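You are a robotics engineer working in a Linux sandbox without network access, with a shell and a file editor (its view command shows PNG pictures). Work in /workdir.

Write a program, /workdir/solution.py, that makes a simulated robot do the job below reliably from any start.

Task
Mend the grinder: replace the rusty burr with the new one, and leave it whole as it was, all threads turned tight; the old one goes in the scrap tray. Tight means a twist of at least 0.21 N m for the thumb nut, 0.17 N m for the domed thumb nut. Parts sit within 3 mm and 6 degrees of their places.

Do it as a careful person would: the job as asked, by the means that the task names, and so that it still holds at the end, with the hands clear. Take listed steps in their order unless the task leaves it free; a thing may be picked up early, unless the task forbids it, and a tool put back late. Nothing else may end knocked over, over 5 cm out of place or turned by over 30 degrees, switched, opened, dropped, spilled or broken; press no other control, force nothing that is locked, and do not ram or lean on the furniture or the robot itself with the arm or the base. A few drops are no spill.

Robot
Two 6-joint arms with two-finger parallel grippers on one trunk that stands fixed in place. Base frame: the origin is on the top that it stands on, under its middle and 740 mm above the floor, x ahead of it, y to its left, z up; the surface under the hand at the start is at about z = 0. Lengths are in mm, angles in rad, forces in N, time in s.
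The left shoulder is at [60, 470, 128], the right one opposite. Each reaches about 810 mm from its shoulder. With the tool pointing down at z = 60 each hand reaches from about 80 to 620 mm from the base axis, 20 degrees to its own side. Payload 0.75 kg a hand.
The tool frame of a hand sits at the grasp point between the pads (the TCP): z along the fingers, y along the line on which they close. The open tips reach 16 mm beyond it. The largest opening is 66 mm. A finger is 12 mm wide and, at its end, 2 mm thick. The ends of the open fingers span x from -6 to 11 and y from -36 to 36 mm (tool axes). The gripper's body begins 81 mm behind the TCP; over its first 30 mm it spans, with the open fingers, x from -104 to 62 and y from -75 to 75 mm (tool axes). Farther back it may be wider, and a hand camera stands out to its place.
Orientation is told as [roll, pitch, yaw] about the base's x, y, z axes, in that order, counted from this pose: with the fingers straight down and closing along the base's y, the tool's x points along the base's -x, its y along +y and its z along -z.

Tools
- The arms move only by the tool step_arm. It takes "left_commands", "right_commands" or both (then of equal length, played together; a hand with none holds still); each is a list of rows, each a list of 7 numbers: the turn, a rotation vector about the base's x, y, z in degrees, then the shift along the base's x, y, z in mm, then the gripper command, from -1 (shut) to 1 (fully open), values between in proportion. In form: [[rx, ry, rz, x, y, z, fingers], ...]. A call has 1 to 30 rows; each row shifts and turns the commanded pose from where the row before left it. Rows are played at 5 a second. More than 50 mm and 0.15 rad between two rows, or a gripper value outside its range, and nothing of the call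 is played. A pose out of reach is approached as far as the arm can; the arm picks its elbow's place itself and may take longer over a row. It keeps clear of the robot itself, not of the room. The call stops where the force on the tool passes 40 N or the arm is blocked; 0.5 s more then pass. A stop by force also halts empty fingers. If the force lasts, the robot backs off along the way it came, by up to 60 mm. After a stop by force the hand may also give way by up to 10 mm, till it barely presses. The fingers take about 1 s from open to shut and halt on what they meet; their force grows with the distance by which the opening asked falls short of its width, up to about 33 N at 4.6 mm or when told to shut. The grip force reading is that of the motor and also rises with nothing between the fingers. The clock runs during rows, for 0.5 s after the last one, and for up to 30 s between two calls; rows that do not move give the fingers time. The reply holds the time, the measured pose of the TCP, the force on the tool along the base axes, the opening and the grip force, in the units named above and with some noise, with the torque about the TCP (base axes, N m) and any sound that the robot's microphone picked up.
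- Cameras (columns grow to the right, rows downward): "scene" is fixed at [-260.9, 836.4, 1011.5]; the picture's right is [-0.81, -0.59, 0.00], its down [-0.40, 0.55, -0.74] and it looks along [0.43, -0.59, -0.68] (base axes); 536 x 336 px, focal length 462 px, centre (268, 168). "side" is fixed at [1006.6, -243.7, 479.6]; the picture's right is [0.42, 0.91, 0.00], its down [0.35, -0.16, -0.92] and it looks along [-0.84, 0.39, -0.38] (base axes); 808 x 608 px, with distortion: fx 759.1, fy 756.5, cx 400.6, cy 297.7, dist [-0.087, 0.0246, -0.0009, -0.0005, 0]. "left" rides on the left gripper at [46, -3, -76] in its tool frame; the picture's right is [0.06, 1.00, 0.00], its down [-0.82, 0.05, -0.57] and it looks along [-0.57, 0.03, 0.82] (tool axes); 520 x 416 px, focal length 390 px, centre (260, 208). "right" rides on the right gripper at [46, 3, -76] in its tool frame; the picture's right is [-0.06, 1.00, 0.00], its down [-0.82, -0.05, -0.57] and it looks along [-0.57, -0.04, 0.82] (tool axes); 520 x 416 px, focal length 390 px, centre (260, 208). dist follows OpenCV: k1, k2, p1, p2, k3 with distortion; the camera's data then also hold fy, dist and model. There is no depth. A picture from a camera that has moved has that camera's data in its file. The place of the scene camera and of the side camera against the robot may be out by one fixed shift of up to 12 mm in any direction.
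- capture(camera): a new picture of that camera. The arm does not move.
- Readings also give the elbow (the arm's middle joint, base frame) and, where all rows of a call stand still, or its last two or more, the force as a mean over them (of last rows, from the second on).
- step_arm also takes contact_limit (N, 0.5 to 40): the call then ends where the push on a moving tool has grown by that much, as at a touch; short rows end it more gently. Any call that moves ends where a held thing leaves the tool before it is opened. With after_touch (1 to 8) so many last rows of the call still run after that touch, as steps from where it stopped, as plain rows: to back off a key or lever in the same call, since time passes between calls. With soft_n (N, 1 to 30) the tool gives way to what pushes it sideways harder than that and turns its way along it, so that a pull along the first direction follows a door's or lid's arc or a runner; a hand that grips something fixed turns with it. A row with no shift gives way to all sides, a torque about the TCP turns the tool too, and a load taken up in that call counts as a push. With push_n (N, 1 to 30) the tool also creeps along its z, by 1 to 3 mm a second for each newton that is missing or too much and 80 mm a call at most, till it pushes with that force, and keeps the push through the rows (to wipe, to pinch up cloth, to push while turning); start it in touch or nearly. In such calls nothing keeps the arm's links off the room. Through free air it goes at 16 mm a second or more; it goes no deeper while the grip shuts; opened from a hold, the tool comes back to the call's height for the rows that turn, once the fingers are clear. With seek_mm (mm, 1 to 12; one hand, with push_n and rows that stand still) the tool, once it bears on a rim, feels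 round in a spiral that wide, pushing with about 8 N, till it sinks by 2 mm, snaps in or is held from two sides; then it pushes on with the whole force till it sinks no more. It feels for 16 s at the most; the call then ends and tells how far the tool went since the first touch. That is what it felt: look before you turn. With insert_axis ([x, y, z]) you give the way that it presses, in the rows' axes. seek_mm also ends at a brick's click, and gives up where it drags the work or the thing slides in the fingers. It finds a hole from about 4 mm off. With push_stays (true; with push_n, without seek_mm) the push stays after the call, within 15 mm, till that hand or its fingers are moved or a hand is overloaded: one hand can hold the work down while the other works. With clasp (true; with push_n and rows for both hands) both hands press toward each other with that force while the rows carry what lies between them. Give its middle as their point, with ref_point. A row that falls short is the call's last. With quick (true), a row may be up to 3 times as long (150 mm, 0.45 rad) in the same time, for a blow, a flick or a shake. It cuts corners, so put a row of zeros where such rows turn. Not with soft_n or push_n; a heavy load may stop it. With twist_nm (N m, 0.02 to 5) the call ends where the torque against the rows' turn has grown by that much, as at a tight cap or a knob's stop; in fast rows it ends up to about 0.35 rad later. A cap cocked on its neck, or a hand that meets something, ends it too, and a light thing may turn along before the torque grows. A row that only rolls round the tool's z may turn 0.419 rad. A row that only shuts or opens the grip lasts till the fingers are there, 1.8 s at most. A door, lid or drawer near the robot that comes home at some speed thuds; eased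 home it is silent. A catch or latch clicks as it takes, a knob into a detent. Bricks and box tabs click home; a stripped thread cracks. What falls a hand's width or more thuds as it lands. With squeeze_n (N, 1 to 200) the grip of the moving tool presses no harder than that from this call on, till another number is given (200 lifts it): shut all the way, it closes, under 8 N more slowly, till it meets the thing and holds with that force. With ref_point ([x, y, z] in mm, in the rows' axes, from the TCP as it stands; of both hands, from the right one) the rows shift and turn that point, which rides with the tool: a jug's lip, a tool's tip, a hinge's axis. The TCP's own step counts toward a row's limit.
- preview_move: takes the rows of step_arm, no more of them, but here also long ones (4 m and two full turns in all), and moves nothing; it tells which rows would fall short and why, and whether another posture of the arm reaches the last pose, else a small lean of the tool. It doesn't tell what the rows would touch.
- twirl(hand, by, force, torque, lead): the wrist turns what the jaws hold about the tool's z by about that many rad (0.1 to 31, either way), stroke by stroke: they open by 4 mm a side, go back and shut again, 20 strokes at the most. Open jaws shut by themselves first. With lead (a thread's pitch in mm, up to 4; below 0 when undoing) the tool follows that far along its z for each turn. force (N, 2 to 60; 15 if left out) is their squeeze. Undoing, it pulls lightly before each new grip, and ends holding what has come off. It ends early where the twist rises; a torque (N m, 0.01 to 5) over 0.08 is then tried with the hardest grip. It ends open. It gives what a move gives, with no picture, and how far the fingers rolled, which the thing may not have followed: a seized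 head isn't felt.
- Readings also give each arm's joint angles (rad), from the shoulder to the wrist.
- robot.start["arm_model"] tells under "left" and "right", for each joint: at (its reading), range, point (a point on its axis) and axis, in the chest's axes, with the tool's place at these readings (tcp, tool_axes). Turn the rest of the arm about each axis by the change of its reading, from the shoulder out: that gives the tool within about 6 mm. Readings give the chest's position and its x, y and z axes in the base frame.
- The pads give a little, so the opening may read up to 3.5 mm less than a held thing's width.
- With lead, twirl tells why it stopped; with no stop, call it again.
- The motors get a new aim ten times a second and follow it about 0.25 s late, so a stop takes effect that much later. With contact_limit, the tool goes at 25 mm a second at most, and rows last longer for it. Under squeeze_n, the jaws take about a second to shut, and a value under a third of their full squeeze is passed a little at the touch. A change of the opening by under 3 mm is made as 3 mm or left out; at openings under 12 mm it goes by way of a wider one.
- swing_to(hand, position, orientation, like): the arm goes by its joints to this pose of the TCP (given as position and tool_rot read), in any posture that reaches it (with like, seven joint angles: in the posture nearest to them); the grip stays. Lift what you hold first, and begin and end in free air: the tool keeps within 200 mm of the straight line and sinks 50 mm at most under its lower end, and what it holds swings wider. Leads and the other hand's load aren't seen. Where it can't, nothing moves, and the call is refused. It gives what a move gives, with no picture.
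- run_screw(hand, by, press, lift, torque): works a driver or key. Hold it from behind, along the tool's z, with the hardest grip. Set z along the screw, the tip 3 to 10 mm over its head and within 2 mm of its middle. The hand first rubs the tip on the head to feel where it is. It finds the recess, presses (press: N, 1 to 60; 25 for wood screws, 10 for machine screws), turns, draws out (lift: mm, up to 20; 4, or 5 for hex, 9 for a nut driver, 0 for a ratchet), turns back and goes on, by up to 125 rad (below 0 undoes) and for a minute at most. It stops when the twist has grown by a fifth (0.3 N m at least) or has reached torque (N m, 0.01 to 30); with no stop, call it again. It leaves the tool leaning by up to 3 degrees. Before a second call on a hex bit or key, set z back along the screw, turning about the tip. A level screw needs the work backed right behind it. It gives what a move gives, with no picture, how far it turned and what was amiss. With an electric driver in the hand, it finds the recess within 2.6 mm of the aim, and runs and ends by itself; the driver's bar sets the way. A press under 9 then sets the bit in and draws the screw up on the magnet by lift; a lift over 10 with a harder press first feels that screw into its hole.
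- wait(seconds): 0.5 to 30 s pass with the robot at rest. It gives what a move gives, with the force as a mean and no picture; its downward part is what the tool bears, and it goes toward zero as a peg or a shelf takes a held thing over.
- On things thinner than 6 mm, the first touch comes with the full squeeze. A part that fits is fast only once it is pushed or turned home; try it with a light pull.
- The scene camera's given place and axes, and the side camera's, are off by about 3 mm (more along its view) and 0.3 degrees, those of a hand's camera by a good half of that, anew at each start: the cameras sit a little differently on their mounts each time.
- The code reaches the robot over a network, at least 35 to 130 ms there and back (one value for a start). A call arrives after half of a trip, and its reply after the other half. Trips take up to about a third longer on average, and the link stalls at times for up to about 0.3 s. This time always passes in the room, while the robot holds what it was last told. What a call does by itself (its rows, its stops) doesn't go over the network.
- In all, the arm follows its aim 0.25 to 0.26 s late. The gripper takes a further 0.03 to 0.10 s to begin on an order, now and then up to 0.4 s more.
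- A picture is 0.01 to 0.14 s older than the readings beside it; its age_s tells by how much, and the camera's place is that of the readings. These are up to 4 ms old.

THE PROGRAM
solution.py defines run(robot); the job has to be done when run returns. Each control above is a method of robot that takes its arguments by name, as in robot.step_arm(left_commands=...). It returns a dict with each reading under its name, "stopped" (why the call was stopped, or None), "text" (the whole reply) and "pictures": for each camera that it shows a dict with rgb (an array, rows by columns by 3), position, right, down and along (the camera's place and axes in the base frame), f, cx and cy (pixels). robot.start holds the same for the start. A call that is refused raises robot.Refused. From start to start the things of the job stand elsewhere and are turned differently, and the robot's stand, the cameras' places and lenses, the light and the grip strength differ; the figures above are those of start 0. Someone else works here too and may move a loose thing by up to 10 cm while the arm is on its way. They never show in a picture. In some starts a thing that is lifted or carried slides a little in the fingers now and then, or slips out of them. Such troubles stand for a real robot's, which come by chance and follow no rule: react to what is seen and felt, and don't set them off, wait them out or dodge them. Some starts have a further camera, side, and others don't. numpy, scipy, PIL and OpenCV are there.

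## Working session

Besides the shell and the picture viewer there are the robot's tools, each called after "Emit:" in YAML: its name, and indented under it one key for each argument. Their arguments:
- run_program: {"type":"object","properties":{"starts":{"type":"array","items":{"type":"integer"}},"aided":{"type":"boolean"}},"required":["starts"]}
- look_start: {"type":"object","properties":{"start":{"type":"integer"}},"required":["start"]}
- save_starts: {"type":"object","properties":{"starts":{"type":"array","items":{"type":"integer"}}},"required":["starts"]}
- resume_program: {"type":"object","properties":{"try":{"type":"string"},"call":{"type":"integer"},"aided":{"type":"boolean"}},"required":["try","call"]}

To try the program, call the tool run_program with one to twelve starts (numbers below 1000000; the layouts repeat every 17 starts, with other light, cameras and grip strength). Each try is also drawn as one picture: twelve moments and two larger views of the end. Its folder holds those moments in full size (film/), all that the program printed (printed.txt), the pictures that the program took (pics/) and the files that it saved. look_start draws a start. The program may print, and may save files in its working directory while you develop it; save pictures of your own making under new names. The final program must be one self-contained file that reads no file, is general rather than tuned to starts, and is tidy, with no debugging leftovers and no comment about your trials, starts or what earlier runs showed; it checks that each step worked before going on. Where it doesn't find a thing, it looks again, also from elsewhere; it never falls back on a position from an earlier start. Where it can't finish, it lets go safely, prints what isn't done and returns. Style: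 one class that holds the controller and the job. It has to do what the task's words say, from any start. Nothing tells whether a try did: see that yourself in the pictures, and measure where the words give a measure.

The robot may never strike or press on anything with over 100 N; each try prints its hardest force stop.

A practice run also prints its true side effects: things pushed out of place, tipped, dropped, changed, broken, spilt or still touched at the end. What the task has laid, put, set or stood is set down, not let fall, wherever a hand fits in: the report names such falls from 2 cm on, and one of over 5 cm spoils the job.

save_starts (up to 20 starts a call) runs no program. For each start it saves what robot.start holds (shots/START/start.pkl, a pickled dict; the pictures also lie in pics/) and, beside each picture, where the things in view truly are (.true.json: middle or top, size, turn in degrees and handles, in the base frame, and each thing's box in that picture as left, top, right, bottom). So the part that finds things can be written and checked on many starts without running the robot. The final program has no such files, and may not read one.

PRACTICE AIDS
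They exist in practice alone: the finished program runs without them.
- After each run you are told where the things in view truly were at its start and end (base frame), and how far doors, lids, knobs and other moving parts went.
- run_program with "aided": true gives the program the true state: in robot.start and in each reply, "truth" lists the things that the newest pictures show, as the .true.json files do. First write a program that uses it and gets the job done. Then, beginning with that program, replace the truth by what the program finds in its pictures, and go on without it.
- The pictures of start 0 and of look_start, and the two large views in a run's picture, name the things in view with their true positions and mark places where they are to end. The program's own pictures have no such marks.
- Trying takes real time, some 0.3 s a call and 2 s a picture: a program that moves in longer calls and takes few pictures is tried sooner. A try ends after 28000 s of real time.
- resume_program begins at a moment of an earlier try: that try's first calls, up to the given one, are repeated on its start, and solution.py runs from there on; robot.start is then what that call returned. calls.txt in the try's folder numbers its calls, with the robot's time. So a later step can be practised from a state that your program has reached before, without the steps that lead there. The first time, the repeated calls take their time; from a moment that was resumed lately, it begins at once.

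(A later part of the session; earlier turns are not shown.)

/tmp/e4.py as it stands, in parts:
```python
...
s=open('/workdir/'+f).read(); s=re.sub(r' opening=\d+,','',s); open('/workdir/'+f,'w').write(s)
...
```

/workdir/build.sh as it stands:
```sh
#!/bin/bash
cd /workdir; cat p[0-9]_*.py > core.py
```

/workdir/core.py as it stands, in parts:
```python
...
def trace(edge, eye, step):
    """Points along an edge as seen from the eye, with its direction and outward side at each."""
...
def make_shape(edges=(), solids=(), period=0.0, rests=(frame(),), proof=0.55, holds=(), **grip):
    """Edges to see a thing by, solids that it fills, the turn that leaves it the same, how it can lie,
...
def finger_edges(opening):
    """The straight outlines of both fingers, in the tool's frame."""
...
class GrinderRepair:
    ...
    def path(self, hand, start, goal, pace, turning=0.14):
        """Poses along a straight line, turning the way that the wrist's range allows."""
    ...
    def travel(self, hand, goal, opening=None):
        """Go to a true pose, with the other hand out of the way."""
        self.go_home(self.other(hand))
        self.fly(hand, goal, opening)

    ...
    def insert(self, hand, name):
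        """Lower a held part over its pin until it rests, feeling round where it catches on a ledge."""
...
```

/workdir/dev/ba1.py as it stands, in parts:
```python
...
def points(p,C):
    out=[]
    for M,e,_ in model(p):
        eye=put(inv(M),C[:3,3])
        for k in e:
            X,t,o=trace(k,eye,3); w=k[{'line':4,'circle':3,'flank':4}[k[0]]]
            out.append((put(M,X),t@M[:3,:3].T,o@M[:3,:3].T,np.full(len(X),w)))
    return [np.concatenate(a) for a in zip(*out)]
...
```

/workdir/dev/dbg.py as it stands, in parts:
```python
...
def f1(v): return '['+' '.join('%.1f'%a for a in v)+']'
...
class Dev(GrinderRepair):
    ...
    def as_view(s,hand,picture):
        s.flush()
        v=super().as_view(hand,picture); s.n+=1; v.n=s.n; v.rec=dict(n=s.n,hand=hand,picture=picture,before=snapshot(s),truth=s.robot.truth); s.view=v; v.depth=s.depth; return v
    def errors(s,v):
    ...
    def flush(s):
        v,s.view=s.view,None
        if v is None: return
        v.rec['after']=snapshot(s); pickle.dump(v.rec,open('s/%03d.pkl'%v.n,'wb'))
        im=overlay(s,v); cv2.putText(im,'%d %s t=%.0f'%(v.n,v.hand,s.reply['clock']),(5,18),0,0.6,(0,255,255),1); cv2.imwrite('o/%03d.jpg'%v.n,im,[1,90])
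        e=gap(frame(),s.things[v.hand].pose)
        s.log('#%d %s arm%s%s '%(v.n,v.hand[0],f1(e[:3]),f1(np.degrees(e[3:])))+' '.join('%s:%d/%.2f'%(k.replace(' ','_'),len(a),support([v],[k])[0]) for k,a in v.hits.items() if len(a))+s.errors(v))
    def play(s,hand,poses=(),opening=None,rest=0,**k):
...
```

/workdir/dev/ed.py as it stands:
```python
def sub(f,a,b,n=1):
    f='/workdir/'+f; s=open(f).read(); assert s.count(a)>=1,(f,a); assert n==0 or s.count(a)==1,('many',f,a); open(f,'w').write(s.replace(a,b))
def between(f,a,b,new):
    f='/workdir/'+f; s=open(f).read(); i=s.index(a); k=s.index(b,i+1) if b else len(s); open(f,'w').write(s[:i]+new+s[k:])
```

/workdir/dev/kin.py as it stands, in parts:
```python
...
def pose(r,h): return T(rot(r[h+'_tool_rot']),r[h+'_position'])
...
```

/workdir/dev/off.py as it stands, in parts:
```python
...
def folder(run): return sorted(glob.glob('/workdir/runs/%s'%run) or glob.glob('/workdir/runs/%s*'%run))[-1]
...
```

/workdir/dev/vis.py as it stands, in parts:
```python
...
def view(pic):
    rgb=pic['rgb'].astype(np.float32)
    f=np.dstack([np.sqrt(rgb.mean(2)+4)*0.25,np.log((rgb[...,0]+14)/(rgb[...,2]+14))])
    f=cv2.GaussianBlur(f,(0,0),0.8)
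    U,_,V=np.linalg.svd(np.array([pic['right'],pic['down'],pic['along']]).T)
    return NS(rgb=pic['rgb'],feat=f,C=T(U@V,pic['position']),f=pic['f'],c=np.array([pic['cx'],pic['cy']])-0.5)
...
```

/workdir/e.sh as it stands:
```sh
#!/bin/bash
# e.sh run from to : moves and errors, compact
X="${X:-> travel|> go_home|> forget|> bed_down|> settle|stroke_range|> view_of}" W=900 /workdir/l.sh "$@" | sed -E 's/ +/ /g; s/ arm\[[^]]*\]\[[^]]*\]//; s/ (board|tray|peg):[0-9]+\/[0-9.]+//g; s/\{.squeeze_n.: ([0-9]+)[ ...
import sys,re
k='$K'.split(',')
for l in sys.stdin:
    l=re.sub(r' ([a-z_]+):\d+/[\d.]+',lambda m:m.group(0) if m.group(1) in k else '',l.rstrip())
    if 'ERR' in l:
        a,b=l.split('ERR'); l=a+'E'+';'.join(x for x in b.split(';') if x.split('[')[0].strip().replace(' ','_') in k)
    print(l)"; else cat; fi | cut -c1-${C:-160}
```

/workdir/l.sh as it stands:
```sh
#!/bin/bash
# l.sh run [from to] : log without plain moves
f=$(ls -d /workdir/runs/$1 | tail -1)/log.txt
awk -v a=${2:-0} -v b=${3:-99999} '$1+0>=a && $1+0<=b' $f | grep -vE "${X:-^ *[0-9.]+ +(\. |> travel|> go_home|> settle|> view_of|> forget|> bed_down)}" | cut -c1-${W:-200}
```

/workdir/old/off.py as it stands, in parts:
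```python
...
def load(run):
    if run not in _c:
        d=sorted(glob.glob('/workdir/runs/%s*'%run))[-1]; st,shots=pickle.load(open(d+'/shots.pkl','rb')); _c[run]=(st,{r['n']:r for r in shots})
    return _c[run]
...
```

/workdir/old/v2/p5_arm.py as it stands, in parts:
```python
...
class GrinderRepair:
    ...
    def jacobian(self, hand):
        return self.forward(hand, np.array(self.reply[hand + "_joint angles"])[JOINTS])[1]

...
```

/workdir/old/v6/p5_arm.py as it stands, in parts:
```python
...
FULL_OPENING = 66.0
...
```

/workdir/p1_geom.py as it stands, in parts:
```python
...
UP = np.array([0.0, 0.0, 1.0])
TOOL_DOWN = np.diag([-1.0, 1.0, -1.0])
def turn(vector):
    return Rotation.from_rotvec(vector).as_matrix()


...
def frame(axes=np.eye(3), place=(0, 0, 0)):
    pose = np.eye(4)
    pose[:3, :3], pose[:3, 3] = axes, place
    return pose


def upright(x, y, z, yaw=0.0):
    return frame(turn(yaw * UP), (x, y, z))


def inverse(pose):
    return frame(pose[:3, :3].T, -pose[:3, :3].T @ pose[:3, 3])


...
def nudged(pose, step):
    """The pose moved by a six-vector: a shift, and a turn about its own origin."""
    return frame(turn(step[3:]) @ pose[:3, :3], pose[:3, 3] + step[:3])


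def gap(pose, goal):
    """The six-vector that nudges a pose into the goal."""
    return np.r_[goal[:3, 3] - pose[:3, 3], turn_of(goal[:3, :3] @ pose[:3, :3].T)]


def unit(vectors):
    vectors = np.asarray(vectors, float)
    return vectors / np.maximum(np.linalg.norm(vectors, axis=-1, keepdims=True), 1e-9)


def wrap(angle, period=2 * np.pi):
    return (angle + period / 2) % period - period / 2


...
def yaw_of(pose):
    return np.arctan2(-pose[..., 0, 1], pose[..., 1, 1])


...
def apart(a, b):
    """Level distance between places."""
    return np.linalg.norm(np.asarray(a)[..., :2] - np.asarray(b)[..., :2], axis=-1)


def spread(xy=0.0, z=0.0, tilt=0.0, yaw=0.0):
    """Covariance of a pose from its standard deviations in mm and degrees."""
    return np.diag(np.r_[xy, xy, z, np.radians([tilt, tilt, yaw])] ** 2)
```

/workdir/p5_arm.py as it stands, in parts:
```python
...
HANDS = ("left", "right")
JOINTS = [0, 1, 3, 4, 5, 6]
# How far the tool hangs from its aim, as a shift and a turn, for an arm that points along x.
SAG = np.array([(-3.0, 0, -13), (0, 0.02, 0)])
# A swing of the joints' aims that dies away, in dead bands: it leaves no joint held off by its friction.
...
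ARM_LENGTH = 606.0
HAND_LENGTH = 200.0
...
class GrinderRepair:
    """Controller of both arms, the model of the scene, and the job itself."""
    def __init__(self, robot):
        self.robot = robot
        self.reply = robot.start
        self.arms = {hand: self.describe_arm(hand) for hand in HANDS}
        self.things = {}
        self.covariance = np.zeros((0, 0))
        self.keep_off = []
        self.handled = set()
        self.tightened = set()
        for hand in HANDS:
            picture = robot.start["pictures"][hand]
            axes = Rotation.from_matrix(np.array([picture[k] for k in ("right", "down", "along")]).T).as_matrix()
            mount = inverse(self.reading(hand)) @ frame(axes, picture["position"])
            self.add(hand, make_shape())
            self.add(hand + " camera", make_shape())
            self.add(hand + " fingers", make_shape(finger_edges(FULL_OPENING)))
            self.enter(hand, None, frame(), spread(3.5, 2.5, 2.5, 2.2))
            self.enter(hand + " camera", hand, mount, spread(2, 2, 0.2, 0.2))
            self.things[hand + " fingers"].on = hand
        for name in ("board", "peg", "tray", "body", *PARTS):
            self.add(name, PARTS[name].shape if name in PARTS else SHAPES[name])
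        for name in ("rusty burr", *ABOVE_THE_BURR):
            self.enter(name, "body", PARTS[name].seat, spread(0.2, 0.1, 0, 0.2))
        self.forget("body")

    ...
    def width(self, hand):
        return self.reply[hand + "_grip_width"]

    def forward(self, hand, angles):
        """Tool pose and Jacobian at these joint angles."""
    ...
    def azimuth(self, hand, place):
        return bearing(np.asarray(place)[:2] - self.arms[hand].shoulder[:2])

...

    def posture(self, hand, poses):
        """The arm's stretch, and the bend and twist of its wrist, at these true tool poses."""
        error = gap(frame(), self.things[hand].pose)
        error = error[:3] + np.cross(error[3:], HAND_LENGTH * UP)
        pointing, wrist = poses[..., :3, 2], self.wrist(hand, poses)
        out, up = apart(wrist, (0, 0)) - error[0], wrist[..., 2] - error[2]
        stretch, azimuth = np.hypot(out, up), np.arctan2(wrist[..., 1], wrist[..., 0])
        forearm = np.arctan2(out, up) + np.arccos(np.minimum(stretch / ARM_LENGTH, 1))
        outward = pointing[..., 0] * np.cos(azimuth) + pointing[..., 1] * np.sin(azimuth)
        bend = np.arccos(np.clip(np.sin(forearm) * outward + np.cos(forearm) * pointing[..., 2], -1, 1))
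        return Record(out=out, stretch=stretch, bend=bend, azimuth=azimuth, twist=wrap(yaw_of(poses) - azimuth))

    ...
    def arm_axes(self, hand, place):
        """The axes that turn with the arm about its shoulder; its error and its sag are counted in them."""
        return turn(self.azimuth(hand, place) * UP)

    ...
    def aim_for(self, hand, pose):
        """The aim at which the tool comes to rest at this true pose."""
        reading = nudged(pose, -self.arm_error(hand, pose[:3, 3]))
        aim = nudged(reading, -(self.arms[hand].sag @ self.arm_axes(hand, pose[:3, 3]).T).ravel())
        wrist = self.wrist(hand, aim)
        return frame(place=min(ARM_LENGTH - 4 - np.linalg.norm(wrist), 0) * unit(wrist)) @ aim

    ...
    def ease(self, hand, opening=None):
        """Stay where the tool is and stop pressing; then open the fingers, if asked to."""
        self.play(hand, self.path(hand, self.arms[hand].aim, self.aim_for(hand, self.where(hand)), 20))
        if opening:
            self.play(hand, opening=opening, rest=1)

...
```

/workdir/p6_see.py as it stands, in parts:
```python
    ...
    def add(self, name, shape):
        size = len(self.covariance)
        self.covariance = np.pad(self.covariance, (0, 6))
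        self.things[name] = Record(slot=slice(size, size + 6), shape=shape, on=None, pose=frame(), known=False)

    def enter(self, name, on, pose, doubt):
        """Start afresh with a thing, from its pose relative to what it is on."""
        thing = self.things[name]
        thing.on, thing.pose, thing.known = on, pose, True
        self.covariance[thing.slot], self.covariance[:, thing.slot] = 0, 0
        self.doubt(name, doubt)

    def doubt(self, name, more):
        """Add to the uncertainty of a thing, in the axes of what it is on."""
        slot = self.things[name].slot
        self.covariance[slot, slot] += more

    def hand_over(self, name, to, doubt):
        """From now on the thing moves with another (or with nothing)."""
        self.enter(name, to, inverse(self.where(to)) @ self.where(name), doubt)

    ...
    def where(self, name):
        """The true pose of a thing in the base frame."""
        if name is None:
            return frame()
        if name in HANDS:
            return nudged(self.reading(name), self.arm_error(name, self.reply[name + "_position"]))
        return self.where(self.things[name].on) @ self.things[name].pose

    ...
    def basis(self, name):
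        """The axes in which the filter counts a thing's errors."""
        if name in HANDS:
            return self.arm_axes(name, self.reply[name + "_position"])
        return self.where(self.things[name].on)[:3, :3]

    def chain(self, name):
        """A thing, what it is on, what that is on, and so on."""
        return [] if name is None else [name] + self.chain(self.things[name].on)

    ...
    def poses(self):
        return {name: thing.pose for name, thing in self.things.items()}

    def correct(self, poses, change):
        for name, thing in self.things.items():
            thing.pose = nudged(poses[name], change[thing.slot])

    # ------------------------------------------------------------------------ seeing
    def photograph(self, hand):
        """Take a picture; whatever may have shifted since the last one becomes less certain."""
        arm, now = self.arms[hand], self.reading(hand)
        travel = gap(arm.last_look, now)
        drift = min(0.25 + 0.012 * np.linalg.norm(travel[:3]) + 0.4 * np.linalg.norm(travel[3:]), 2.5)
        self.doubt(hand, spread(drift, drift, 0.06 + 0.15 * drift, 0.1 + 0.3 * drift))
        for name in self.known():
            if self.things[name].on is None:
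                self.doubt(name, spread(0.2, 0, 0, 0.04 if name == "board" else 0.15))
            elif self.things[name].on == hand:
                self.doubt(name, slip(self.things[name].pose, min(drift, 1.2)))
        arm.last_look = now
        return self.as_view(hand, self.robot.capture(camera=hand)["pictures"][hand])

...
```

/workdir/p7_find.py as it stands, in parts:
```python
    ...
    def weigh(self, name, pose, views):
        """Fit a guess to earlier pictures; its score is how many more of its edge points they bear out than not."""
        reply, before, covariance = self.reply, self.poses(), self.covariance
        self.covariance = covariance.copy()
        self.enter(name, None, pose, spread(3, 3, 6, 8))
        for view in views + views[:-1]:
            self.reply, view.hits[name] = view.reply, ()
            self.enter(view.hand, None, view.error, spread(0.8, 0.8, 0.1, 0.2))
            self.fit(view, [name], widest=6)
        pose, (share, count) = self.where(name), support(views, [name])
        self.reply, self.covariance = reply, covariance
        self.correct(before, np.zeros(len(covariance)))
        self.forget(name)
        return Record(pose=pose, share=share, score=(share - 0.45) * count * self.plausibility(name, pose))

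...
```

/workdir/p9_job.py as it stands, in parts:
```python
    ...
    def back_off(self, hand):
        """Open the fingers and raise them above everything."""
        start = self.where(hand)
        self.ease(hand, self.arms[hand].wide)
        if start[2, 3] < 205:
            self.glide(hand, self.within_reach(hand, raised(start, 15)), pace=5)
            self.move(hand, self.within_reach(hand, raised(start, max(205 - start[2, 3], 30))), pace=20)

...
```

```bash
cd /workdir && K=body,second_nut C=190 X="match|> travel|> go_home|> forget|> bed_down|> settle|stroke_range|> view_of" ./e.sh 019_start30 880 975; cat > /tmp/t7.py <<'E'
import sys; sys.path.insert(0,'/workdir/dev')
from off import *
for run in sys.argv[1:]:
  last=None
  for f in sorted(glob.glob(folder(run)+'/s/[0-9]*.pkl')):
    r=pickle.load(open(f,'rb')); t=[t for t in r['truth'] or () if t['name']=='spice grinder body']
    if t:
        p=np.r_[t[0]['centre'][:2],t[0]['yaw'],t[0]['tilt']]
        if last is None or np.abs(p-last).max()>=3: print(run,r['n'],r['before']['reply']['clock'],p); last=p
E
python /tmp/t7.py 019_start30 019_start3 019_start0 019_start1 019_start15 019_start7 019_start8 019_start12 019_start16
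```

```text
 885.4 . l18 [349.9 117.8 215.2] y-51 l0 F[4.4 -5.9 3.6] T0.00 w66.0 miss[-0.1 -0.5 -0.7][0.2 0.0 -0.2]
 885.4 < examine = True
 885.4 < search = True
 885.4 > unscrew(second nut)
 885.4 > approach(left, second nut, _, 25)
 885.4 #134 l body:108/0.88 second_nut:81/0.90 E body[2.3 1.0 0.0] y-0.1; second nut[2.1 2.0 0.7] t0/0
 891.4 . l25 [360.7 105.7 187.3] y-158 l0 F[1.8 -3.2 1.1] T0.01 w38.1 miss[-0.4 0.9 -1.9][-0.0 0.1 0.1]
 891.4 #135 l body:56/0.82 second_nut:97/0.90 E body[2.1 1.0 0.0] y-0.3; second nut[2.0 2.0 0.7] t0/0
 893.9 . l9 [360.8 104.8 173.8] y-158 l0 F[8.0 -9.7 5.1] T-0.02 w38.1 miss[-0.0 -0.0 -0.4][-0.4 0.0 0.0]
 893.9 #136 l body:57/0.85 second_nut:106/0.83 E body[2.0 0.9 0.0] y-0.3; second nut[1.9 2.0 0.7] t0/0
 896.5 . l9 [359.4 106.2 157.4] y-158 l0 F[3.7 -4.2 1.7] T-0.01 w38.1 miss[-1.2 1.4 -0.9][0.1 0.0 0.1]
 896.5 #137 l body:54/0.82 second_nut:120/0.86 E body[2.0 0.9 0.0] y-0.4; second nut[1.8 2.0 0.7] t1/0
 899.0 . l9 [359.5 105.0 143.7] y-158 l0 F[0.1 -0.2 -0.8] T0.03 w38.1 miss[-1.0 0.2 -0.5][-0.2 0.0 0.0]
 899.0 #138 l body:49/0.88 second_nut:134/0.87 E body[2.0 0.8 0.0] y-0.5; second nut[1.8 2.0 0.8] t1/0
 901.4 . l8 [360.0 105.7 143.6] y-158 l0 F[2.5 -2.7 0.8] T0.03 w38.1 miss[-0.6 1.0 -0.8][-0.0 0.1 0.0]
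 903.5 . l8 [360.7 104.8 143.1] y-158 l0 F[2.1 -3.7 0.6] T0.02 w38.1 miss[0.1 0.1 -1.3][0.0 0.3 0.1]
 904.5 . l1 [361.2 104.6 143.1] y-158 l0 F[4.3 -3.5 -0.4] T-0.01 w25.7 sq200
 907.6 fix_aim [0.0 0.0 -0.1] T0.02 ["left joints allow a turn about the tool's z of: [3.316, -2.618]", 'stopped in row 7 (left hand): the held thing left the tool; the commanded pose is now
 907.6 . l13 [366.7 109.1 144.9] y-32 l1 F[8.6 -7.3 10.2] T0.01 w0.0
 907.6 !! SETBACK stopped in row 7 (left hand): the held thing left the tool; the commanded pose is now the measured one
 907.6 > recover()
 907.6 > put_away(left)
 907.6 > lower_away(left)
 907.6 > back_off(left)
 908.4 . l1 [366.7 109.1 144.9] y-32 l1 F[9.3 -7.0 8.9] T-0.03 w0.0
 914.8 . l1 [368.5 110.2 145.5] y-31 l2 F[2.7 -4.3 3.5] T0.36 w1.5
 917.5 . l11 [362.6 111.6 146.9] y-31 l2 F[-6.7 10.3 -14.1] T0.37 w4.0 miss[-4.1 2.5 -13.0][1.6 0.5 1.2]
 920.1 . l10 [364.7 105.2 200.0] y-32 l1 F[4.6 -5.2 1.8] T-0.03 w38.1 miss[-2.0 -3.9 -5.0][0.2 -0.0 -0.2]
 920.1 > unscrew(second nut)
 920.1 > approach(left, second nut, _, 25)
 926.2 . l27 [359.9 106.7 190.7] y-158 l0 F[2.1 -3.8 1.4] T0.01 w38.1 miss[-0.7 2.0 1.3][0.2 -0.0 0.1]
 926.2 > follow(_, body)
 926.2 #139 l body:57/0.10 second_nut:95/0.28
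 926.2 !! SETBACK the body isn't where it was
 926.2 > recover()
 926.2 > put_away(left)
 926.2 > lower_away(left)
 926.2 > back_off(left)
 927.8 . l1 [360.2 106.4 190.7] y-158 l0 F[4.0 -3.6 1.7] T0.03 w38.1
 928.5 . l1 [360.2 106.4 190.7] y-158 l0 F[2.5 -2.9 1.0] T0.00 w38.1
 931.3 . l11 [360.5 107.1 206.7] y-158 l0 F[0.2 0.1 -0.2] T-0.03 w38.1 miss[0.2 0.7 1.0][0.0 -0.1 0.0]
 933.5 . l8 [361.0 107.0 221.5] y-158 l0 F[0.8 -0.8 -0.5] T0.02 w38.1 miss[0.7 0.6 0.8][-0.1 0.1 0.1]
 933.5 > search(body, [370.8 167.8 92.0])
 939.6 . l28 [329.6 226.0 317.1] y-42 l0 F[-1.9 -0.3 -2.5] T0.02 w66.0 miss[0.9 -0.5 5.5][-0.2 -0.2 -0.3]
 939.6 > examine(body, [354.4 110.1 92.0], 0.55)
 939.6 #140 l
 947.2 . l13 [316.7 156.6 287.1] y-51 l0 F[-2.4 3.6 -6.1] T-0.03 w66.0 miss[0.0 0.4 -1.8][0.1 -0.0 0.1]
 947.2 #141 l body:182/0.77 second_nut:56/0.79 E body[2.4 -0.3 0.0] y-0.3; second nut[2.7 0.2 0.7] t1/0
 952.8 . l17 [295.3 108.4 287.9] y1 l0 F[1.0 -1.9 0.0] T-0.01 w66.0 miss[-0.4 -0.4 -1.0][-0.2 0.2 -0.0]
 952.8 #142 l body:190/0.78 second_nut:58/0.86 E body[2.5 0.3 0.0] y-0.4; second nut[2.7 0.7 0.5] t1/0
 958.4 . l24 [368.0 168.6 289.4] y-102 l0 F[-5.2 5.0 -5.8] T0.01 w66.0 miss[-0.1 0.1 0.5][0.3 -0.1 0.1]
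 958.4 < examine = True
 958.4 < search = True
 958.4 > unscrew(second nut)
 958.4 > approach(left, second nut, _, 25)
 958.4 #143 l body:180/0.89 second_nut:55/0.84 E body[2.2 1.2 0.0] y-0.4; second nut[2.3 1.6 0.4] t1/0
 964.2 . l22 [337.7 50.4 183.7] y-164 l0 F[-1.9 3.1 -3.0] T-0.01 w38.1 miss[-0.5 0.9 -5.2][0.1 0.3 0.1]
 964.2 #144 l body:56/0.86 second_nut:100/0.85 E body[2.1 1.1 0.0] y-0.5; second nut[2.0 1.7 0.4] t1/0
 966.7 . l9 [337.8 50.0 175.6] y-164 l0 F[-2.3 2.5 -2.8] T-0.04 w38.1 miss[-0.1 0.6 1.6][0.0 -0.2 0.1]
 966.7 #145 l body:59/0.84 second_nut:105/0.82 E body[2.0 1.1 0.0] y-0.7; second nut[1.8 1.7 0.4] t1/0
 969.5 . l10 [338.0 49.8 159.0] y-164 l0 F[2.8 -3.7 0.4] T-0.02 w38.1 miss[0.3 0.4 1.0][-0.1 -0.2 -0.0]
 969.5 #146 l body:54/0.83 second_nut:118/0.87 E body[2.0 1.1 0.0] y-0.8; second nut[1.7 1.8 0.4] t1/0
 972.0 . l9 [337.4 50.6 143.8] y-164 l0 F[1.7 -3.2 -0.2] T-0.02 w38.1 miss[-0.3 1.1 -0.2][0.0 -0.1 -0.1]
 972.0 #147 l body:51/0.88 second_nut:133/0.88 E body[2.0 1.1 0.0] y-0.8; second nut[1.6 1.7 0.5] t1/0
 974.3 . l8 [336.4 50.3 144.0] y-164 l0 F[1.5 -2.5 0.1] T0.02 w38.1 miss[-1.2 0.8 -0.1][0.1 -0.1 0.0]
019_start30 2 1.0 [370. 167. -99.   0.]
019_start30 139 926.2 [ 353.  110. -105.    0.]
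019_start3 2 0.9 [366.  74. -75.   0.]
019_start3 33 258.7 [383. 104. -56.   0.]
019_start0 2 1.0 [303. -10. -91.   0.]
019_start0 104 678.6 [307. -19. -93.   0.]
019_start0 223 1300.8 [307. -16. -92.   0.]
019_start0 235 1411.8 [304. -19. -94.   0.]
019_start1 2 0.9 [397.  36. -82.   0.]
019_start1 239 1329.8 [394.  37. -81.   0.]
019_start1 270 1596.6 [395.  34. -83.   0.]
019_start1 291 1791.4 [393.  31. -84.   0.]
019_start15 2 1.1 [334. -35. -68.   0.]
019_start15 250 1548.7 [330. -36. -70.   0.]
019_start15 253 1586.5 [328. -39. -72.   0.]
019_start15 289 1846.3 [325. -43. -73.   0.]
019_start7 2 1.0 [354. 105. -80.   0.]
019_start7 280 1657.1 [348. 103. -83.   0.]
019_start8 2 1.0 [316.  49. -86.   0.]
019_start8 239 1389.4 [313.  49. -86.   0.]
019_start12 2 1.0 [ 299.   48. -108.    0.]
019_start12 217 1168.5 [ 297.   51. -106.    0.]
019_start16 2 1.0 [313.  27. -95.   0.]
019_start16 230 1363.2 [310.  28. -94.   0.]
019_start16 248 1554.7 [307.  27. -95.   0.]
019_start16 256 1618.8 [307.  24. -97.   0.]
```

```bash
cd /workdir && mkdir -p old/v8 && cp p?_*.py core.py old/v8/ && cat dev/ed.py && cat p1_geom.py | sed -n 1,125p && grep -n "things\[hand\]\|things\[view.hand\]\|arm_error\|arm_axes\|basis(" p?_*.py dev/*.py | cut -c1-170 && cat dev/fake.py | head -70
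```

```text
def sub(f,a,b,n=1):
    f='/workdir/'+f; s=open(f).read(); assert s.count(a)>=1,(f,a); assert n==0 or s.count(a)==1,('many',f,a); open(f,'w').write(s.replace(a,b))
def between(f,a,b,new):
    f='/workdir/'+f; s=open(f).read(); i=s.index(a); k=s.index(b,i+1) if b else len(s); open(f,'w').write(s[:i]+new+s[k:])
"""Mend the grinder: take it apart, swap the rusty burr for the new one, and put it together.

The arms' readings are only roughly true, so the hand cameras do the measuring: the edges of a
3-D model of every thing are fitted to each picture, and one Kalman filter keeps the poses of
the things, the error of each arm and the mount of each camera. Lengths are in mm, angles in rad.
"""
from functools import partial
from itertools import product
from types import SimpleNamespace as Record

import cv2
import numpy as np
from scipy.spatial import cKDTree
from scipy.spatial.transform import Rotation

# ---------------------------------------------------------------------------- poses

UP = np.array([0.0, 0.0, 1.0])
TOOL_DOWN = np.diag([-1.0, 1.0, -1.0])


def turn(vector):
    return Rotation.from_rotvec(vector).as_matrix()


def turn_of(matrix):
    return Rotation.from_matrix(matrix).as_rotvec()


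def frame(axes=np.eye(3), place=(0, 0, 0)):
    pose = np.eye(4)
    pose[:3, :3], pose[:3, 3] = axes, place
    return pose


def upright(x, y, z, yaw=0.0):
    return frame(turn(yaw * UP), (x, y, z))


def inverse(pose):
    return frame(pose[:3, :3].T, -pose[:3, :3].T @ pose[:3, 3])


def carry(pose, points):
    return np.asarray(points, float) @ pose[:3, :3].T + pose[:3, 3]


def raised(poses, by):
    poses = np.array(poses)
    poses[..., 2, 3] += by
    return poses


def pitched(angle):
    return frame(turn((0, angle, 0)))


def swung(pose, vector, about):
    """The pose turned by a rotation vector about a point."""
    return frame(turn(vector), about - turn(vector) @ about) @ pose


def nudged(pose, step):
    """The pose moved by a six-vector: a shift, and a turn about its own origin."""
    return frame(turn(step[3:]) @ pose[:3, :3], pose[:3, 3] + step[:3])


def gap(pose, goal):
    """The six-vector that nudges a pose into the goal."""
    return np.r_[goal[:3, 3] - pose[:3, 3], turn_of(goal[:3, :3] @ pose[:3, :3].T)]


def unit(vectors):
    vectors = np.asarray(vectors, float)
    return vectors / np.maximum(np.linalg.norm(vectors, axis=-1, keepdims=True), 1e-9)


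def wrap(angle, period=2 * np.pi):
    return (angle + period / 2) % period - period / 2


def bearing(vector):
    return np.arctan2(vector[1], vector[0])


def heading(angle):
    return np.array([np.cos(angle), np.sin(angle), 0.0])


def yaw_of(pose):
    return np.arctan2(-pose[..., 0, 1], pose[..., 1, 1])


def tilt_of(pose):
    return np.arccos(np.clip(pose[2, 2], -1, 1))


def apart(a, b):
    """Level distance between places."""
    return np.linalg.norm(np.asarray(a)[..., :2] - np.asarray(b)[..., :2], axis=-1)


def spread(xy=0.0, z=0.0, tilt=0.0, yaw=0.0):
    """Covariance of a pose from its standard deviations in mm and degrees."""
    return np.diag(np.r_[xy, xy, z, np.radians([tilt, tilt, yaw])] ** 2)


p5_arm.py:111:        error = gap(frame(), self.things[hand].pose)
p5_arm.py:147:    def arm_axes(self, hand, place):
p5_arm.py:151:    def arm_error(self, hand, place):
p5_arm.py:153:        return (gap(frame(), self.things[hand].pose).reshape(2, 3) @ self.arm_axes(hand, place).T).ravel()
p5_arm.py:157:        reading = nudged(pose, -self.arm_error(hand, pose[:3, 3]))
p5_arm.py:158:        aim = nudged(reading, -(self.arms[hand].sag @ self.arm_axes(hand, pose[:3, 3]).T).ravel())
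p5_arm.py:223:        self.arms[hand].sag += share * gap(goal, self.where(hand)).reshape(2, 3) @ self.arm_axes(hand, goal[:3, 3])
p6_see.py:34:            return nudged(self.reading(name), self.arm_error(name, self.reply[name + "_position"]))
p6_see.py:40:    def basis(self, name):
p6_see.py:43:            return self.arm_axes(name, self.reply[name + "_position"])
p6_see.py:142:                axes, lever = self.basis(link), seen.points[rows] - self.where(link)[:3, 3]
p6_see.py:196:        before, covariance, slot = self.poses(), self.covariance, self.things[hand].slot
p7_find.py:182:            view.reply, view.error = self.reply, self.things[view.hand].pose
dev/a15.py:10:        j.reply=dict(start,**r); g=gap(aim,j.reading(h)); ax=j.arm_axes(h,aim[:3,3]); g=(g.reshape(2,3)@ax)
dev/a16.py:10:        j.reply=dict(start,**r); g=gap(aim,j.reading(h)); g=(g.reshape(2,3)@j.arm_axes(h,aim[:3,3]))
dev/armerr.py:28:            A=np.kron(np.eye(2),j.basis(h)); rows.append(dict(n=n,h=h,e=best[2],C=best[3],J=A.T@j.jacobian(h),reach=apart(j.reading(h)[:3,3],j.arms[h].sh
dev/fake.py:17:            aim=nudged(aim,np.r_[row[3:6],t]); p=nudged(aim,(SAG@j.arm_axes(h,aim[:3,3]).T).ravel())
# kinematic stand-in, to shake down planning and the flow of the job
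import sys,json; sys.path.insert(0,'/workdir/dev')
from dbg import *
class Rf(Exception): pass
class Robot:
    Refused=Rf
    def __init__(s,n): s.start=pickle.load(open('/workdir/shots/%d/start.pkl'%n,'rb'))
    def swing_to(s,**k): return dict(s.j.reply)
    def step_arm(s,**k):
        j=s.j; h=[h for h in HANDS if h+'_commands' in k][0]; rows=np.array(k[h+'_commands']); r=dict(j.reply); r.pop('pictures',0)
        assert len(rows)<=30 and np.linalg.norm(rows[:,3:6],axis=1).max()<=50, ('row',np.linalg.norm(rows[:,3:6],axis=1).max())
        aim=j.arms[h].aim; r['stopped']=None; name=j.focus; z0=j.reading(h)[2,3]; y0=yaw_of(j.reading(h))
        q=np.array(r[h+'_joint angles'])[JOINTS]; W=np.repeat([1,200.],3)
        for i,row in enumerate(rows):
            t=np.radians(row[:3]); roll=np.linalg.norm(np.cross(t,aim[:3,2]))<1e-3
            assert np.linalg.norm(t)<=(0.419 if roll else 0.15),('turn',t)
            aim=nudged(aim,np.r_[row[3:6],t]); p=nudged(aim,(SAG@j.arm_axes(h,aim[:3,3]).T).ravel())
            if i>=len(rows)-7 and i<len(rows)-1 and len(rows)>7: continue
            for _ in range(3):
                now,J=j.forward(h,q); J=J*W[:,None]; q=q+np.linalg.solve(J.T@J+25*np.eye(6),J.T@(gap(now,p)*W))
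            if np.linalg.norm(gap(j.forward(h,q)[0],p)[:3])>8: j.log('IK MISS %s'%f1(gap(j.forward(h,q)[0],p)))
            cloud=j.obstacles(name); d=distance_to_hand(carry(inverse(p),cloud),r[h+'_grip_width'],r[h+'_grip_width']).min()
            if d<0: j.log('HIT %.1f %s'%(d,f1(p[:3,3])))
            if j.held(h) and not j.on_pin(name):
                pp=p@j.things[name].pose; d=distance_to(j.things[name].shape.solids,carry(inverse(pp),cloud)).min()
                if d<0 and apart(pp[:3,3],j.seat(name)[:3,3])>2: j.log('HIT load %.1f %s'%(d,f1(p[:3,3])))
        a=np.zeros(7); a[JOINTS]=q; r[h+'_joint angles']=a; j.reply=r
        r[h+'_position']=p[:3,3].copy(); r[h+'_tool_rot']=Rotation.from_matrix(p[:3,:3]@TOOL_DOWN.T).as_euler('xyz')
        r[h+'_grip_width']=(rows[-1,6]+1)*33 or PARTS[name].shape.width; r['clock']+=len(rows)*.2+.7; r[h+'_force']=[0,0,4]; r[h+'_wrist_torque']=[0,0,0]; r['text']=''
        nut=name in PARTS and PARTS[name].tight and rows[-1,6]==-1
        if j.held(h):
            pts=carry(j.where(name),j.things[name].shape.cloud); z=pts[:,2].min()
            if nut and j.done>7 and apart(j.where(name)[:3,3],j.seat(name)[:3,3])<3 and z0+j.above_seat(name)-p[2,3]<6.5: pen=6-j.above_seat(name)
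            elif j.on_pin(name): pen=max((6 if nut else 0)-j.above_seat(name),0)
            else: pen=max(12+4*j.in_tray(name)-z,0)
            r[h+'_position']=p[:3,3]+pen*UP
        elif nut and j.done<7 and j.above_seat(name)<5.9: r[h+'_position'][2]=z0
        elif nut and j.done>7 and j.above_seat(name)<.2:
            r[h+'_wrist_torque']=[0,0,.4]
            if 'twist_nm' in k: r['stopped']='torque'
        return r
class Fake(Dev):
    def look(s,hand,*w): s.looks+=1; return Record(hits={})
    def find_fingers(s,h): pass
    def survey(s):
        tr={t['name']:t for t in s.truth}
        g=tr['spice grinder body']; b=tr['grey work board']; t=tr['scrap tray']; n=tr['new burr']
        s.enter('body',None,upright(*g['centre'][:2],LID_TOP,np.radians(g['yaw'])),spread())
        s.enter('board',None,upright(*b['centre'][:2],BOARD_TOP,np.radians(b['yaw'])),spread())
        s.enter('tray',None,upright(*t['centre'][:2],BOARD_TOP,np.radians(t['yaw'])),spread())
        R=frame(turn((0,-np.radians(n['tilt']),0)))
        s.enter('new burr',None,frame(place=n['centre'])@R@frame(place=(0,0,-13)),spread())
        for n in ('rusty burr',*ABOVE_THE_BURR): s.enter(n,'body',PARTS[n].seat,spread())
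        s.keep_off=[carry(s.where('new burr'),SHAPES['peg'].cloud)]
        for spot,d,side in ((s.middle('hopper'),260,0),(s.middle('new burr'),200,.9),(s.middle('tray'),250,-.9)): assert s.view_of(spot,d,side)
    def search(s,name,around,*a,**k):
        s.things[name].known=True; p=s.where(name)
        s.things[name].pose=upright(*p[:2,3],12,yaw_of(p)); return True
for n in map(int,sys.argv[1:]):
    d='/tmp/fake/%d'%n; os.makedirs(d,exist_ok=True); os.chdir(d)
    r=Robot(n); j=Fake(r); r.j=j; j.looks=0; j.most_setbacks=3; j.truth={t['name']:t for f in glob.glob('/workdir/shots/%d/pics/*.true.json'%n) for t in (lambda a:a if isinstance(a,list) else a['things'])(json.load(open(f)))}.values()
    print('---',n); j.go(); print('looks',j.looks,'hits',open('log.txt').read().count('HIT'),'ik',open('log.txt').read().count('IK MISS'))
```

```bash
cd /workdir && cat > /tmp/e1.py <<'E'
import sys; sys.path.insert(0,'/workdir/dev')
from ed import *
sub('p1_geom.py','the things, the error of each arm and the mount of each camera.','the things, the errors of each arm and the mount of each camera.')
sub('p5_arm.py','''JOINTS = [0, 1, 3, 4, 5, 6]
''','''JOINTS = [0, 1, 3, 4, 5, 6]
JOINT_DOUBT = np.radians([1.2, 0.6, 0.6, 3.0, 2.2, 2.0])
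''')
sub('p5_arm.py','''            self.add(hand, make_shape())
            self.add(hand + " camera", make_shape())
            self.add(hand + " fingers", make_shape(finger_edges(FULL_OPENING)))
            self.enter(hand, None, frame(), spread(3.5, 2.5, 2.5, 2.2))
''','''            for name in (hand, hand + " joints", hand + " camera"):
                self.add(name, make_shape())
            self.add(hand + " fingers", make_shape(finger_edges(FULL_OPENING)))
            self.doubt_arm(hand)
''')
between('p5_arm.py','''        error = gap(frame(), self.things[hand].pose)
        error = error[:3]''','''        stretch, azimuth = np.hypot''','''        pointing, error = poses[..., :3, 2], self.arm_error(hand, poses)
        wrist = self.wrist(hand, poses) - error[..., :3] + HAND_LENGTH * np.cross(error[..., 3:], pointing)
        out, up = apart(wrist, (0, 0)), wrist[..., 2]
''')
between('p5_arm.py','''    def arm_axes(self''','''        wrist = self.wrist(hand, aim)''','''    def arm_axes(self, hand, place):
        """The axes that turn with the arm about its shoulder; its sag is counted in them."""
        return turn(self.azimuth(hand, place) * UP)

    def aim_for(self, hand, pose):
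        """The aim at which the tool comes to rest at this true pose."""
        reading = nudged(pose, -self.arm_error(hand, nudged(pose, -self.arm_error(hand, pose))))
        aim = nudged(reading, -(self.arms[hand].sag @ self.arm_axes(hand, pose[:3, 3]).T).ravel())
''')
sub('p5_arm.py','''    def posture(self, hand, poses):''','''    def joint_motions(self, hand, poses):
        """How the tool moves with each joint at these poses: a six-vector for each."""
        pointing, wrist = poses[..., :3, 2], self.wrist(hand, poses)
        across = unit(np.cross(UP, wrist))
        fold = np.sqrt(np.maximum(ARM_LENGTH ** 2 - (wrist ** 2).sum(-1, keepdims=True), 0))
        forearm, beyond = (wrist - fold * unit(np.cross(wrist, across))) / 2, HAND_LENGTH * pointing
        axes = unit(np.stack([UP + 0 * across, across, across, forearm, np.cross(forearm, pointing), pointing], -2))
        levers = np.stack([wrist + beyond, wrist + beyond, forearm + beyond, beyond, beyond, beyond], -2)
        return np.concatenate([np.cross(axes, levers), axes], -1)

    def arm_error(self, hand, poses):
        """How far the tool truly is from its reading at these poses: by the zeros of the joints, and by a remainder."""
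        return self.things[hand + " joints"].pose @ self.joint_motions(hand, poses) + gap(frame(), self.things[hand].pose)

    def posture(self, hand, poses):''')
sub('p6_see.py','''    def hand_over(self''','''    def doubt_arm(self, hand):
        """The zeros of an arm's joints are off by degrees, yet over the table its tool is off by a few millimetres only."""
        self.enter(hand, None, frame(), spread(4, 3, 0.3, 0.3))
        self.enter(hand + " joints", None, np.zeros(6), np.diag(JOINT_DOUBT ** 2))
        motions = self.joint_motions(hand, frame(TOOL_DOWN, self.arms[hand].shoulder * (1, 0.3, 0) + (260, 0, 150)))
        mixing = np.eye(len(self.covariance))
        mixing[self.things[hand].slot, self.things[hand + " joints"].slot][:3] = -motions[:, :3].T
        self.covariance = mixing @ self.covariance @ mixing.T

    def hand_over(self''')
sub('p6_see.py','self.arm_error(name, self.reply[name + "_position"]))','self.arm_error(name, self.reading(name)))')
between('p6_see.py','''    def basis(self''','''    def chain(self''','''    def motions(self, name):
        """How a thing moves with every unknown of its own, as a six-vector in the base frame."""
        thing, motions = self.things[name], np.zeros((6, len(self.covariance)))
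        motions[:, thing.slot] = np.kron(np.eye(2), self.where(thing.on)[:3, :3])
        if name in HANDS:
            motions[:, self.things[name + " joints"].slot] = self.joint_motions(name, self.reading(name)).T
        return motions

''')
sub('p6_see.py','''            thing.pose = nudged(poses[name], change[thing.slot])
''','''            thing.pose = (np.add if name.endswith("joints") else nudged)(poses[name], change[thing.slot])
''')
sub('p6_see.py','''        drift = min(0.25 + 0.012 * np.linalg.norm(travel[:3]) + 0.4 * np.linalg.norm(travel[3:]), 2.5)
        self.doubt(hand, spread(drift, drift, 0.06 + 0.15 * drift, 0.1 + 0.3 * drift))
''','''        drift = min(0.25 + 0.007 * np.linalg.norm(travel[:3]) + 0.4 * np.linalg.norm(travel[3:]), 1.5)
        self.doubt(hand, spread(drift, drift, 0.06 + 0.15 * drift, 0.1 + 0.2 * drift))
''')
sub('p6_see.py','''                axes, lever = self.basis(link), seen.points[rows] - self.where(link)[:3, 3]
                jacobian[rows, self.things[link].slot] += sign * np.c_[slope[rows] @ axes, np.cross(lever, slope[rows]) @ axes]
''','''                lever = seen.points[rows] - self.where(link)[:3, 3]
                jacobian[rows] += sign * np.c_[slope[rows], np.cross(lever, slope[rows])] @ self.motions(link)
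''')
sub('p6_see.py','''        before, covariance, slot = self.poses(), self.covariance, self.things[hand].slot
        if covariance[slot, slot][3, 3] > np.radians(1.2) ** 2:
''','''        before, covariance, tilting = self.poses(), self.covariance, self.motions(hand)[3:5]
        if np.trace(tilting @ covariance @ tilting.T) > np.radians(1.7) ** 2:
''')
sub('p7_find.py','''            self.enter(view.hand, None, view.error, spread(0.8, 0.8, 0.1, 0.2))
''','''            self.enter(view.hand, None, view.poses[view.hand], spread(0.8, 0.8, 0.1, 0.2))
            self.enter(view.hand + " joints", None, view.poses[view.hand + " joints"], spread())
''')
sub('p7_find.py','view.reply, view.error = self.reply, self.things[view.hand].pose','view.reply, view.poses = self.reply, self.poses()')
sub('p9_job.py','''        """Open the fingers and raise them above everything."""
        start = self.where(hand)
        self.ease(hand, self.arms[hand].wide)
''','''        """Raise the fingers above everything; they open first, unless they are shut on nothing."""
        start = self.where(hand)
        self.ease(hand, self.arms[hand].wide if self.width(hand) > 3 else None)
''')
sub('dev/dbg.py',"""        e=gap(frame(),s.things[v.hand].pose)
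""","""        e=s.arm_error(v.hand,s.reading(v.hand))
""")
sub('dev/dbg.py',"""(v.n,v.hand[0],f1(e[:3]),f1(np.degrees(e[3:])))+' '.join(""","""(v.n,v.hand[0],f1(e[:3]),f1(np.degrees(e[3:])))+('inn%s '%f1((e-v.e0)*np.r_[1,1,1,57.3,57.3,57.3]) if np.abs((e-v.e0)*np.r_[1,1,1,230,230,230]).max()>2.5 else '')+' '.join(""")
sub('dev/dbg.py',"s.n+=1; v.n=s.n;","s.n+=1; v.n=s.n; v.e0=s.arm_error(hand,s.reading(hand));")
E
python /tmp/e1.py && ./build.sh && cat > /tmp/t8.py <<'E'
import sys; sys.path.insert(0,'/workdir/dev')
from off import *
U=np.r_[1,1,1,57.3,57.3,57.3]; W=np.r_[1,1,1,150,150,150]
for d in sorted(glob.glob('/workdir/runs/021_start*')):
    C=pickle.load(open(d+'/cal.pkl','rb')); st=pickle.load(open(d+'/s/start.pkl','rb')); j=GrinderRepair(Record(start=st)); h='left'
    S=[c for c in C if c['hand']==h and c['sup'][0]>0.75]
    for c in S:
        t=[t for t in c['truth'] if t['name']=='spice grinder body'][0]
        tb=upright(*t['centre'][:2],90,yaw_of(c['body'])+wrap(np.radians(t['yaw'])-yaw_of(c['body']),np.pi))
        c['e']=gap(c['read'],tb@inverse(c['body'])@c['true']); c['M']=np.c_[j.joint_motions(h,c['read']).T,np.eye(6)[:,:3]]
    c=S[3]; print(np.abs(np.abs(j.forward(h,c['q'][JOINTS])[1])-np.abs(c['M'][:,:6])).max(1))
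    M=np.vstack([c['M']*W[:,None] for c in S]); p=np.linalg.lstsq(M,np.concatenate([c['e']*W for c in S]),rcond=None)[0]
    print(d[-8:],p[:6]*57.3,p[6:],np.sqrt(np.mean([((c['M']@p-c['e'])*U)**2 for c in S],0)))
    for pl in ((330,50,150),(330,250,50),(300,470,326),(400,470,50),(200,300,50)):
        print('    ',pl,(np.c_[j.joint_motions(h,frame(TOOL_DOWN,pl)).T,np.eye(6)[:,:3]]@p)*U)
E
python /tmp/t8.py; time python dev/fake.py 3
```

```text
[1.44 1.61 2.56 0.   0.   0.01]
_start23 [-1.17  0.17 -0.24  3.23 -2.6   1.91] [-9.15 -0.61  1.19] [0.45 0.48 0.52 0.24 0.14 0.1 ]
     (330, 50, 150) [-2.82 -8.41  0.93 -0.49 -4.15 -3.17]
     (330, 250, 50) [ 0.34 -5.31  1.18  0.42 -3.77 -4.84]
     (300, 470, 326) [ 0.92  5.17  1.64  3.05 -2.66 -2.03]
     (400, 470, 50) [ 1.19  1.85  1.2   2.69 -2.66 -4.87]
     (200, 300, 50) [ 0.99 -5.71  1.53 -0.4  -3.69 -5.  ]
[1.45 2.36 3.71 0.   0.   0.01]
_start26 [-1.55  0.05 -0.08  3.05  1.16 -3.17] [7.29 1.41 1.54] [0.55 0.38 1.02 0.19 0.21 0.17]
     (330, 50, 150) [ 2.84  2.98  1.53  2.6  -1.95  1.53]
     (330, 250, 50) [ 4.17  3.26  1.59  2.69 -0.74 -0.05]
     (300, 470, 326) [3.57 4.96 1.74 2.88 1.13 2.61]
     (400, 470, 50) [ 3.7   1.05  1.6   2.54  1.13 -0.07]
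     (200, 300, 50) [ 7.01  5.8   1.69  2.43 -1.17 -0.2 ]
[0.86 2.37 3.11 0.   0.   0.01]
_start28 [ 0.56  0.07  0.25 -2.44 -0.09  1.1 ] [3.19 3.67 3.06] [0.38 0.37 0.33 0.19 0.15 0.17]
     (330, 50, 150) [-0.18  2.18  1.1  -1.12  2.18 -0.47]
     (330, 250, 50) [-0.24  1.65  1.51 -1.44  1.47  0.79]
     (300, 470, 326) [ 3.32 -2.04  1.51 -2.31  0.23 -1.34]
     (400, 470, 50) [ 1.8  -0.1   1.53 -2.03  0.23  0.81]
     (200, 300, 50) [-1.36  1.8   1.72 -1.07  1.67  0.91]
[2.39 3.12 4.92 0.01 0.   0.02]
1_start4 [-1.38 -0.04  0.4   5.    0.42 -1.53] [ 2.18 -4.52  1.87] [0.41 0.23 0.55 0.12 0.11 0.14]
     (330, 50, 150) [ 5.16  0.91  0.08  3.36 -3.78  0.01]
     (330, 250, 50) [ 3.03  2.83  0.33  3.74 -2.03 -2.58]
     (300, 470, 326) [-0.13  6.22  0.03  4.73  0.79  1.78]
     (400, 470, 50) [-1.81  1.83  0.33  4.16  0.79 -2.62]
     (200, 300, 50) [ 6.34  4.19  0.31  3.16 -2.61 -2.82]
--- 3
The grinder is mended.
END steps 18 clock 1535 calls 615 pics 0 wall 28 cpu 28
looks 266 hits 83 ik 0
real	0m28.044s
user	0m27.910s
sys	0m0.068s
```

```bash
cd /workdir && python - <<'E'
import sys; sys.path.insert(0,'/workdir/dev')
from ed import *
sub('p6_see.py','spread(4, 3, 0.3, 0.3))','spread(3.5, 2.2, 0.3, 0.3))')
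sub('p6_see.py','(1, 0.3, 0) + (260, 0, 150)','(1, 0.7, 0) + (320, 0, 100)')
E
./build.sh; for r in 26 28 30; do echo == $r; grep -E "SETBACK|DROP|====" runs/019_start$r/log.txt | cut -c1-170| sed -E 's/ +/ /g; s/call [0-9]+ wall [0-9]+ cpu [0-9]+//' | tail -n +3 | head -42; done
```

```text
== 26
 239.6 DROP domed nut at [386.1 68.5 218.7]
 242.0 !! SETBACK dropped
 315.6 ==== step 2 : take off the crank
 346.2 DROP crank at [302.3 10.8 224.1]
 348.6 !! SETBACK dropped
 473.0 !! SETBACK the crank isn't where it was
1922.7 !! SETBACK left hand out of reach, approached as far as the arm can
1923.8 !! SETBACK left hand out of reach, approached as far as the arm can
1925.7 !! SETBACK left hand out of reach, approached as far as the arm can
1926.6 !! SETBACK left hand out of reach, approached as far as the arm can
== 28
 263.9 ==== step 2 : take off the crank
 310.1 ==== step 3 : take off the second nut
 478.5 ==== step 4 : take off the first nut
 618.8 DROP first nut at [271.7 107.5 172.6]
 621.2 !! SETBACK dropped
 685.8 !! SETBACK stopped in row 8 (left hand): the held thing left the tool; the commanded pose is now the measured one
 747.1 ==== step 5 : take off the hopper
 793.8 DROP hopper at [268.2 39.3 227.0]
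 796.7 !! SETBACK dropped
 912.8 ==== step 6 : take off the ring
 987.4 ==== step 7 : put the rusty burr in the tray
1074.3 ==== step 8 : put on the new burr
1102.8 DROP new burr at [262.1 61.0 209.8]
1105.3 !! SETBACK dropped
1358.9 ==== step 9 : put on the ring
1383.4 DROP ring at [277.4 83.3 208.6]
1386.4 !! SETBACK dropped
1410.8 !! SETBACK the fingers can't get at the ring
1422.3 !! SETBACK the fingers can't get at the ring
1432.5 !! SETBACK the fingers can't get at the ring
1437.7 !! SETBACK the fingers can't get at the ring
1443.0 !! SETBACK the fingers can't get at the ring
1448.6 ==== step 10 : withdraw the left hand
1454.5 ==== step 11 : withdraw the right hand
== 30
 228.9 DROP domed nut at [249.7 118.4 222.2]
 231.6 !! SETBACK dropped
 303.7 !! SETBACK the domed nut has been moved
 332.9 !! SETBACK the domed nut isn't where it was
 542.1 ==== step 2 : take off the crank
 568.0 DROP crank at [324.7 284.6 218.2]
 571.1 !! SETBACK dropped
 700.7 ==== step 3 : take off the second nut
 839.0 DROP second nut at [360.3 104.4 176.7]
 842.2 !! SETBACK dropped
 907.6 !! SETBACK stopped in row 7 (left hand): the held thing left the tool; the commanded pose is now the measured one
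 926.2 !! SETBACK the body isn't where it was
1011.6 ==== step 4 : take off the first nut
1155.9 ==== step 5 : take off the hopper
1197.7 DROP hopper at [276.4 -26.5 147.5]
1200.8 !! SETBACK dropped
1250.5 ==== step 6 : take off the ring
1300.3 DROP ring at [354.1 114.0 211.4]
1304.2 !! SETBACK dropped
1408.7 ==== step 7 : put the rusty burr in the tray
1456.7 DROP rusty burr at [353.0 227.4 211.3]
1459.8 !! SETBACK dropped
1582.9 ==== step 8 : put on the new burr
1606.5 DROP new burr at [219.3 254.7 202.4]
1609.2 !! SETBACK dropped
1708.3 ==== step 9 : put on the ring
1774.2 ==== step 10 : put on the hopper
1801.4 DROP hopper at [314.4 18.5 208.9]
1804.2 !! SETBACK dropped
1968.7 ==== step 11 : put on the first nut
1988.5 DROP first nut at [367.0 256.0 177.7]
1992.1 !! SETBACK dropped
2054.8 !! SETBACK there is no place for the first nut
2277.8 !! SETBACK stopped in row 4 (left hand): the held thing left the tool; the commanded pose is now the measured one
2464.3 !! SETBACK left hand out of reach, approached as far as the arm can
2465.3 !! SETBACK left hand out of reach, approached as far as the arm can
2469.3 !! SETBACK left hand out of reach, approached as far as the arm can
```

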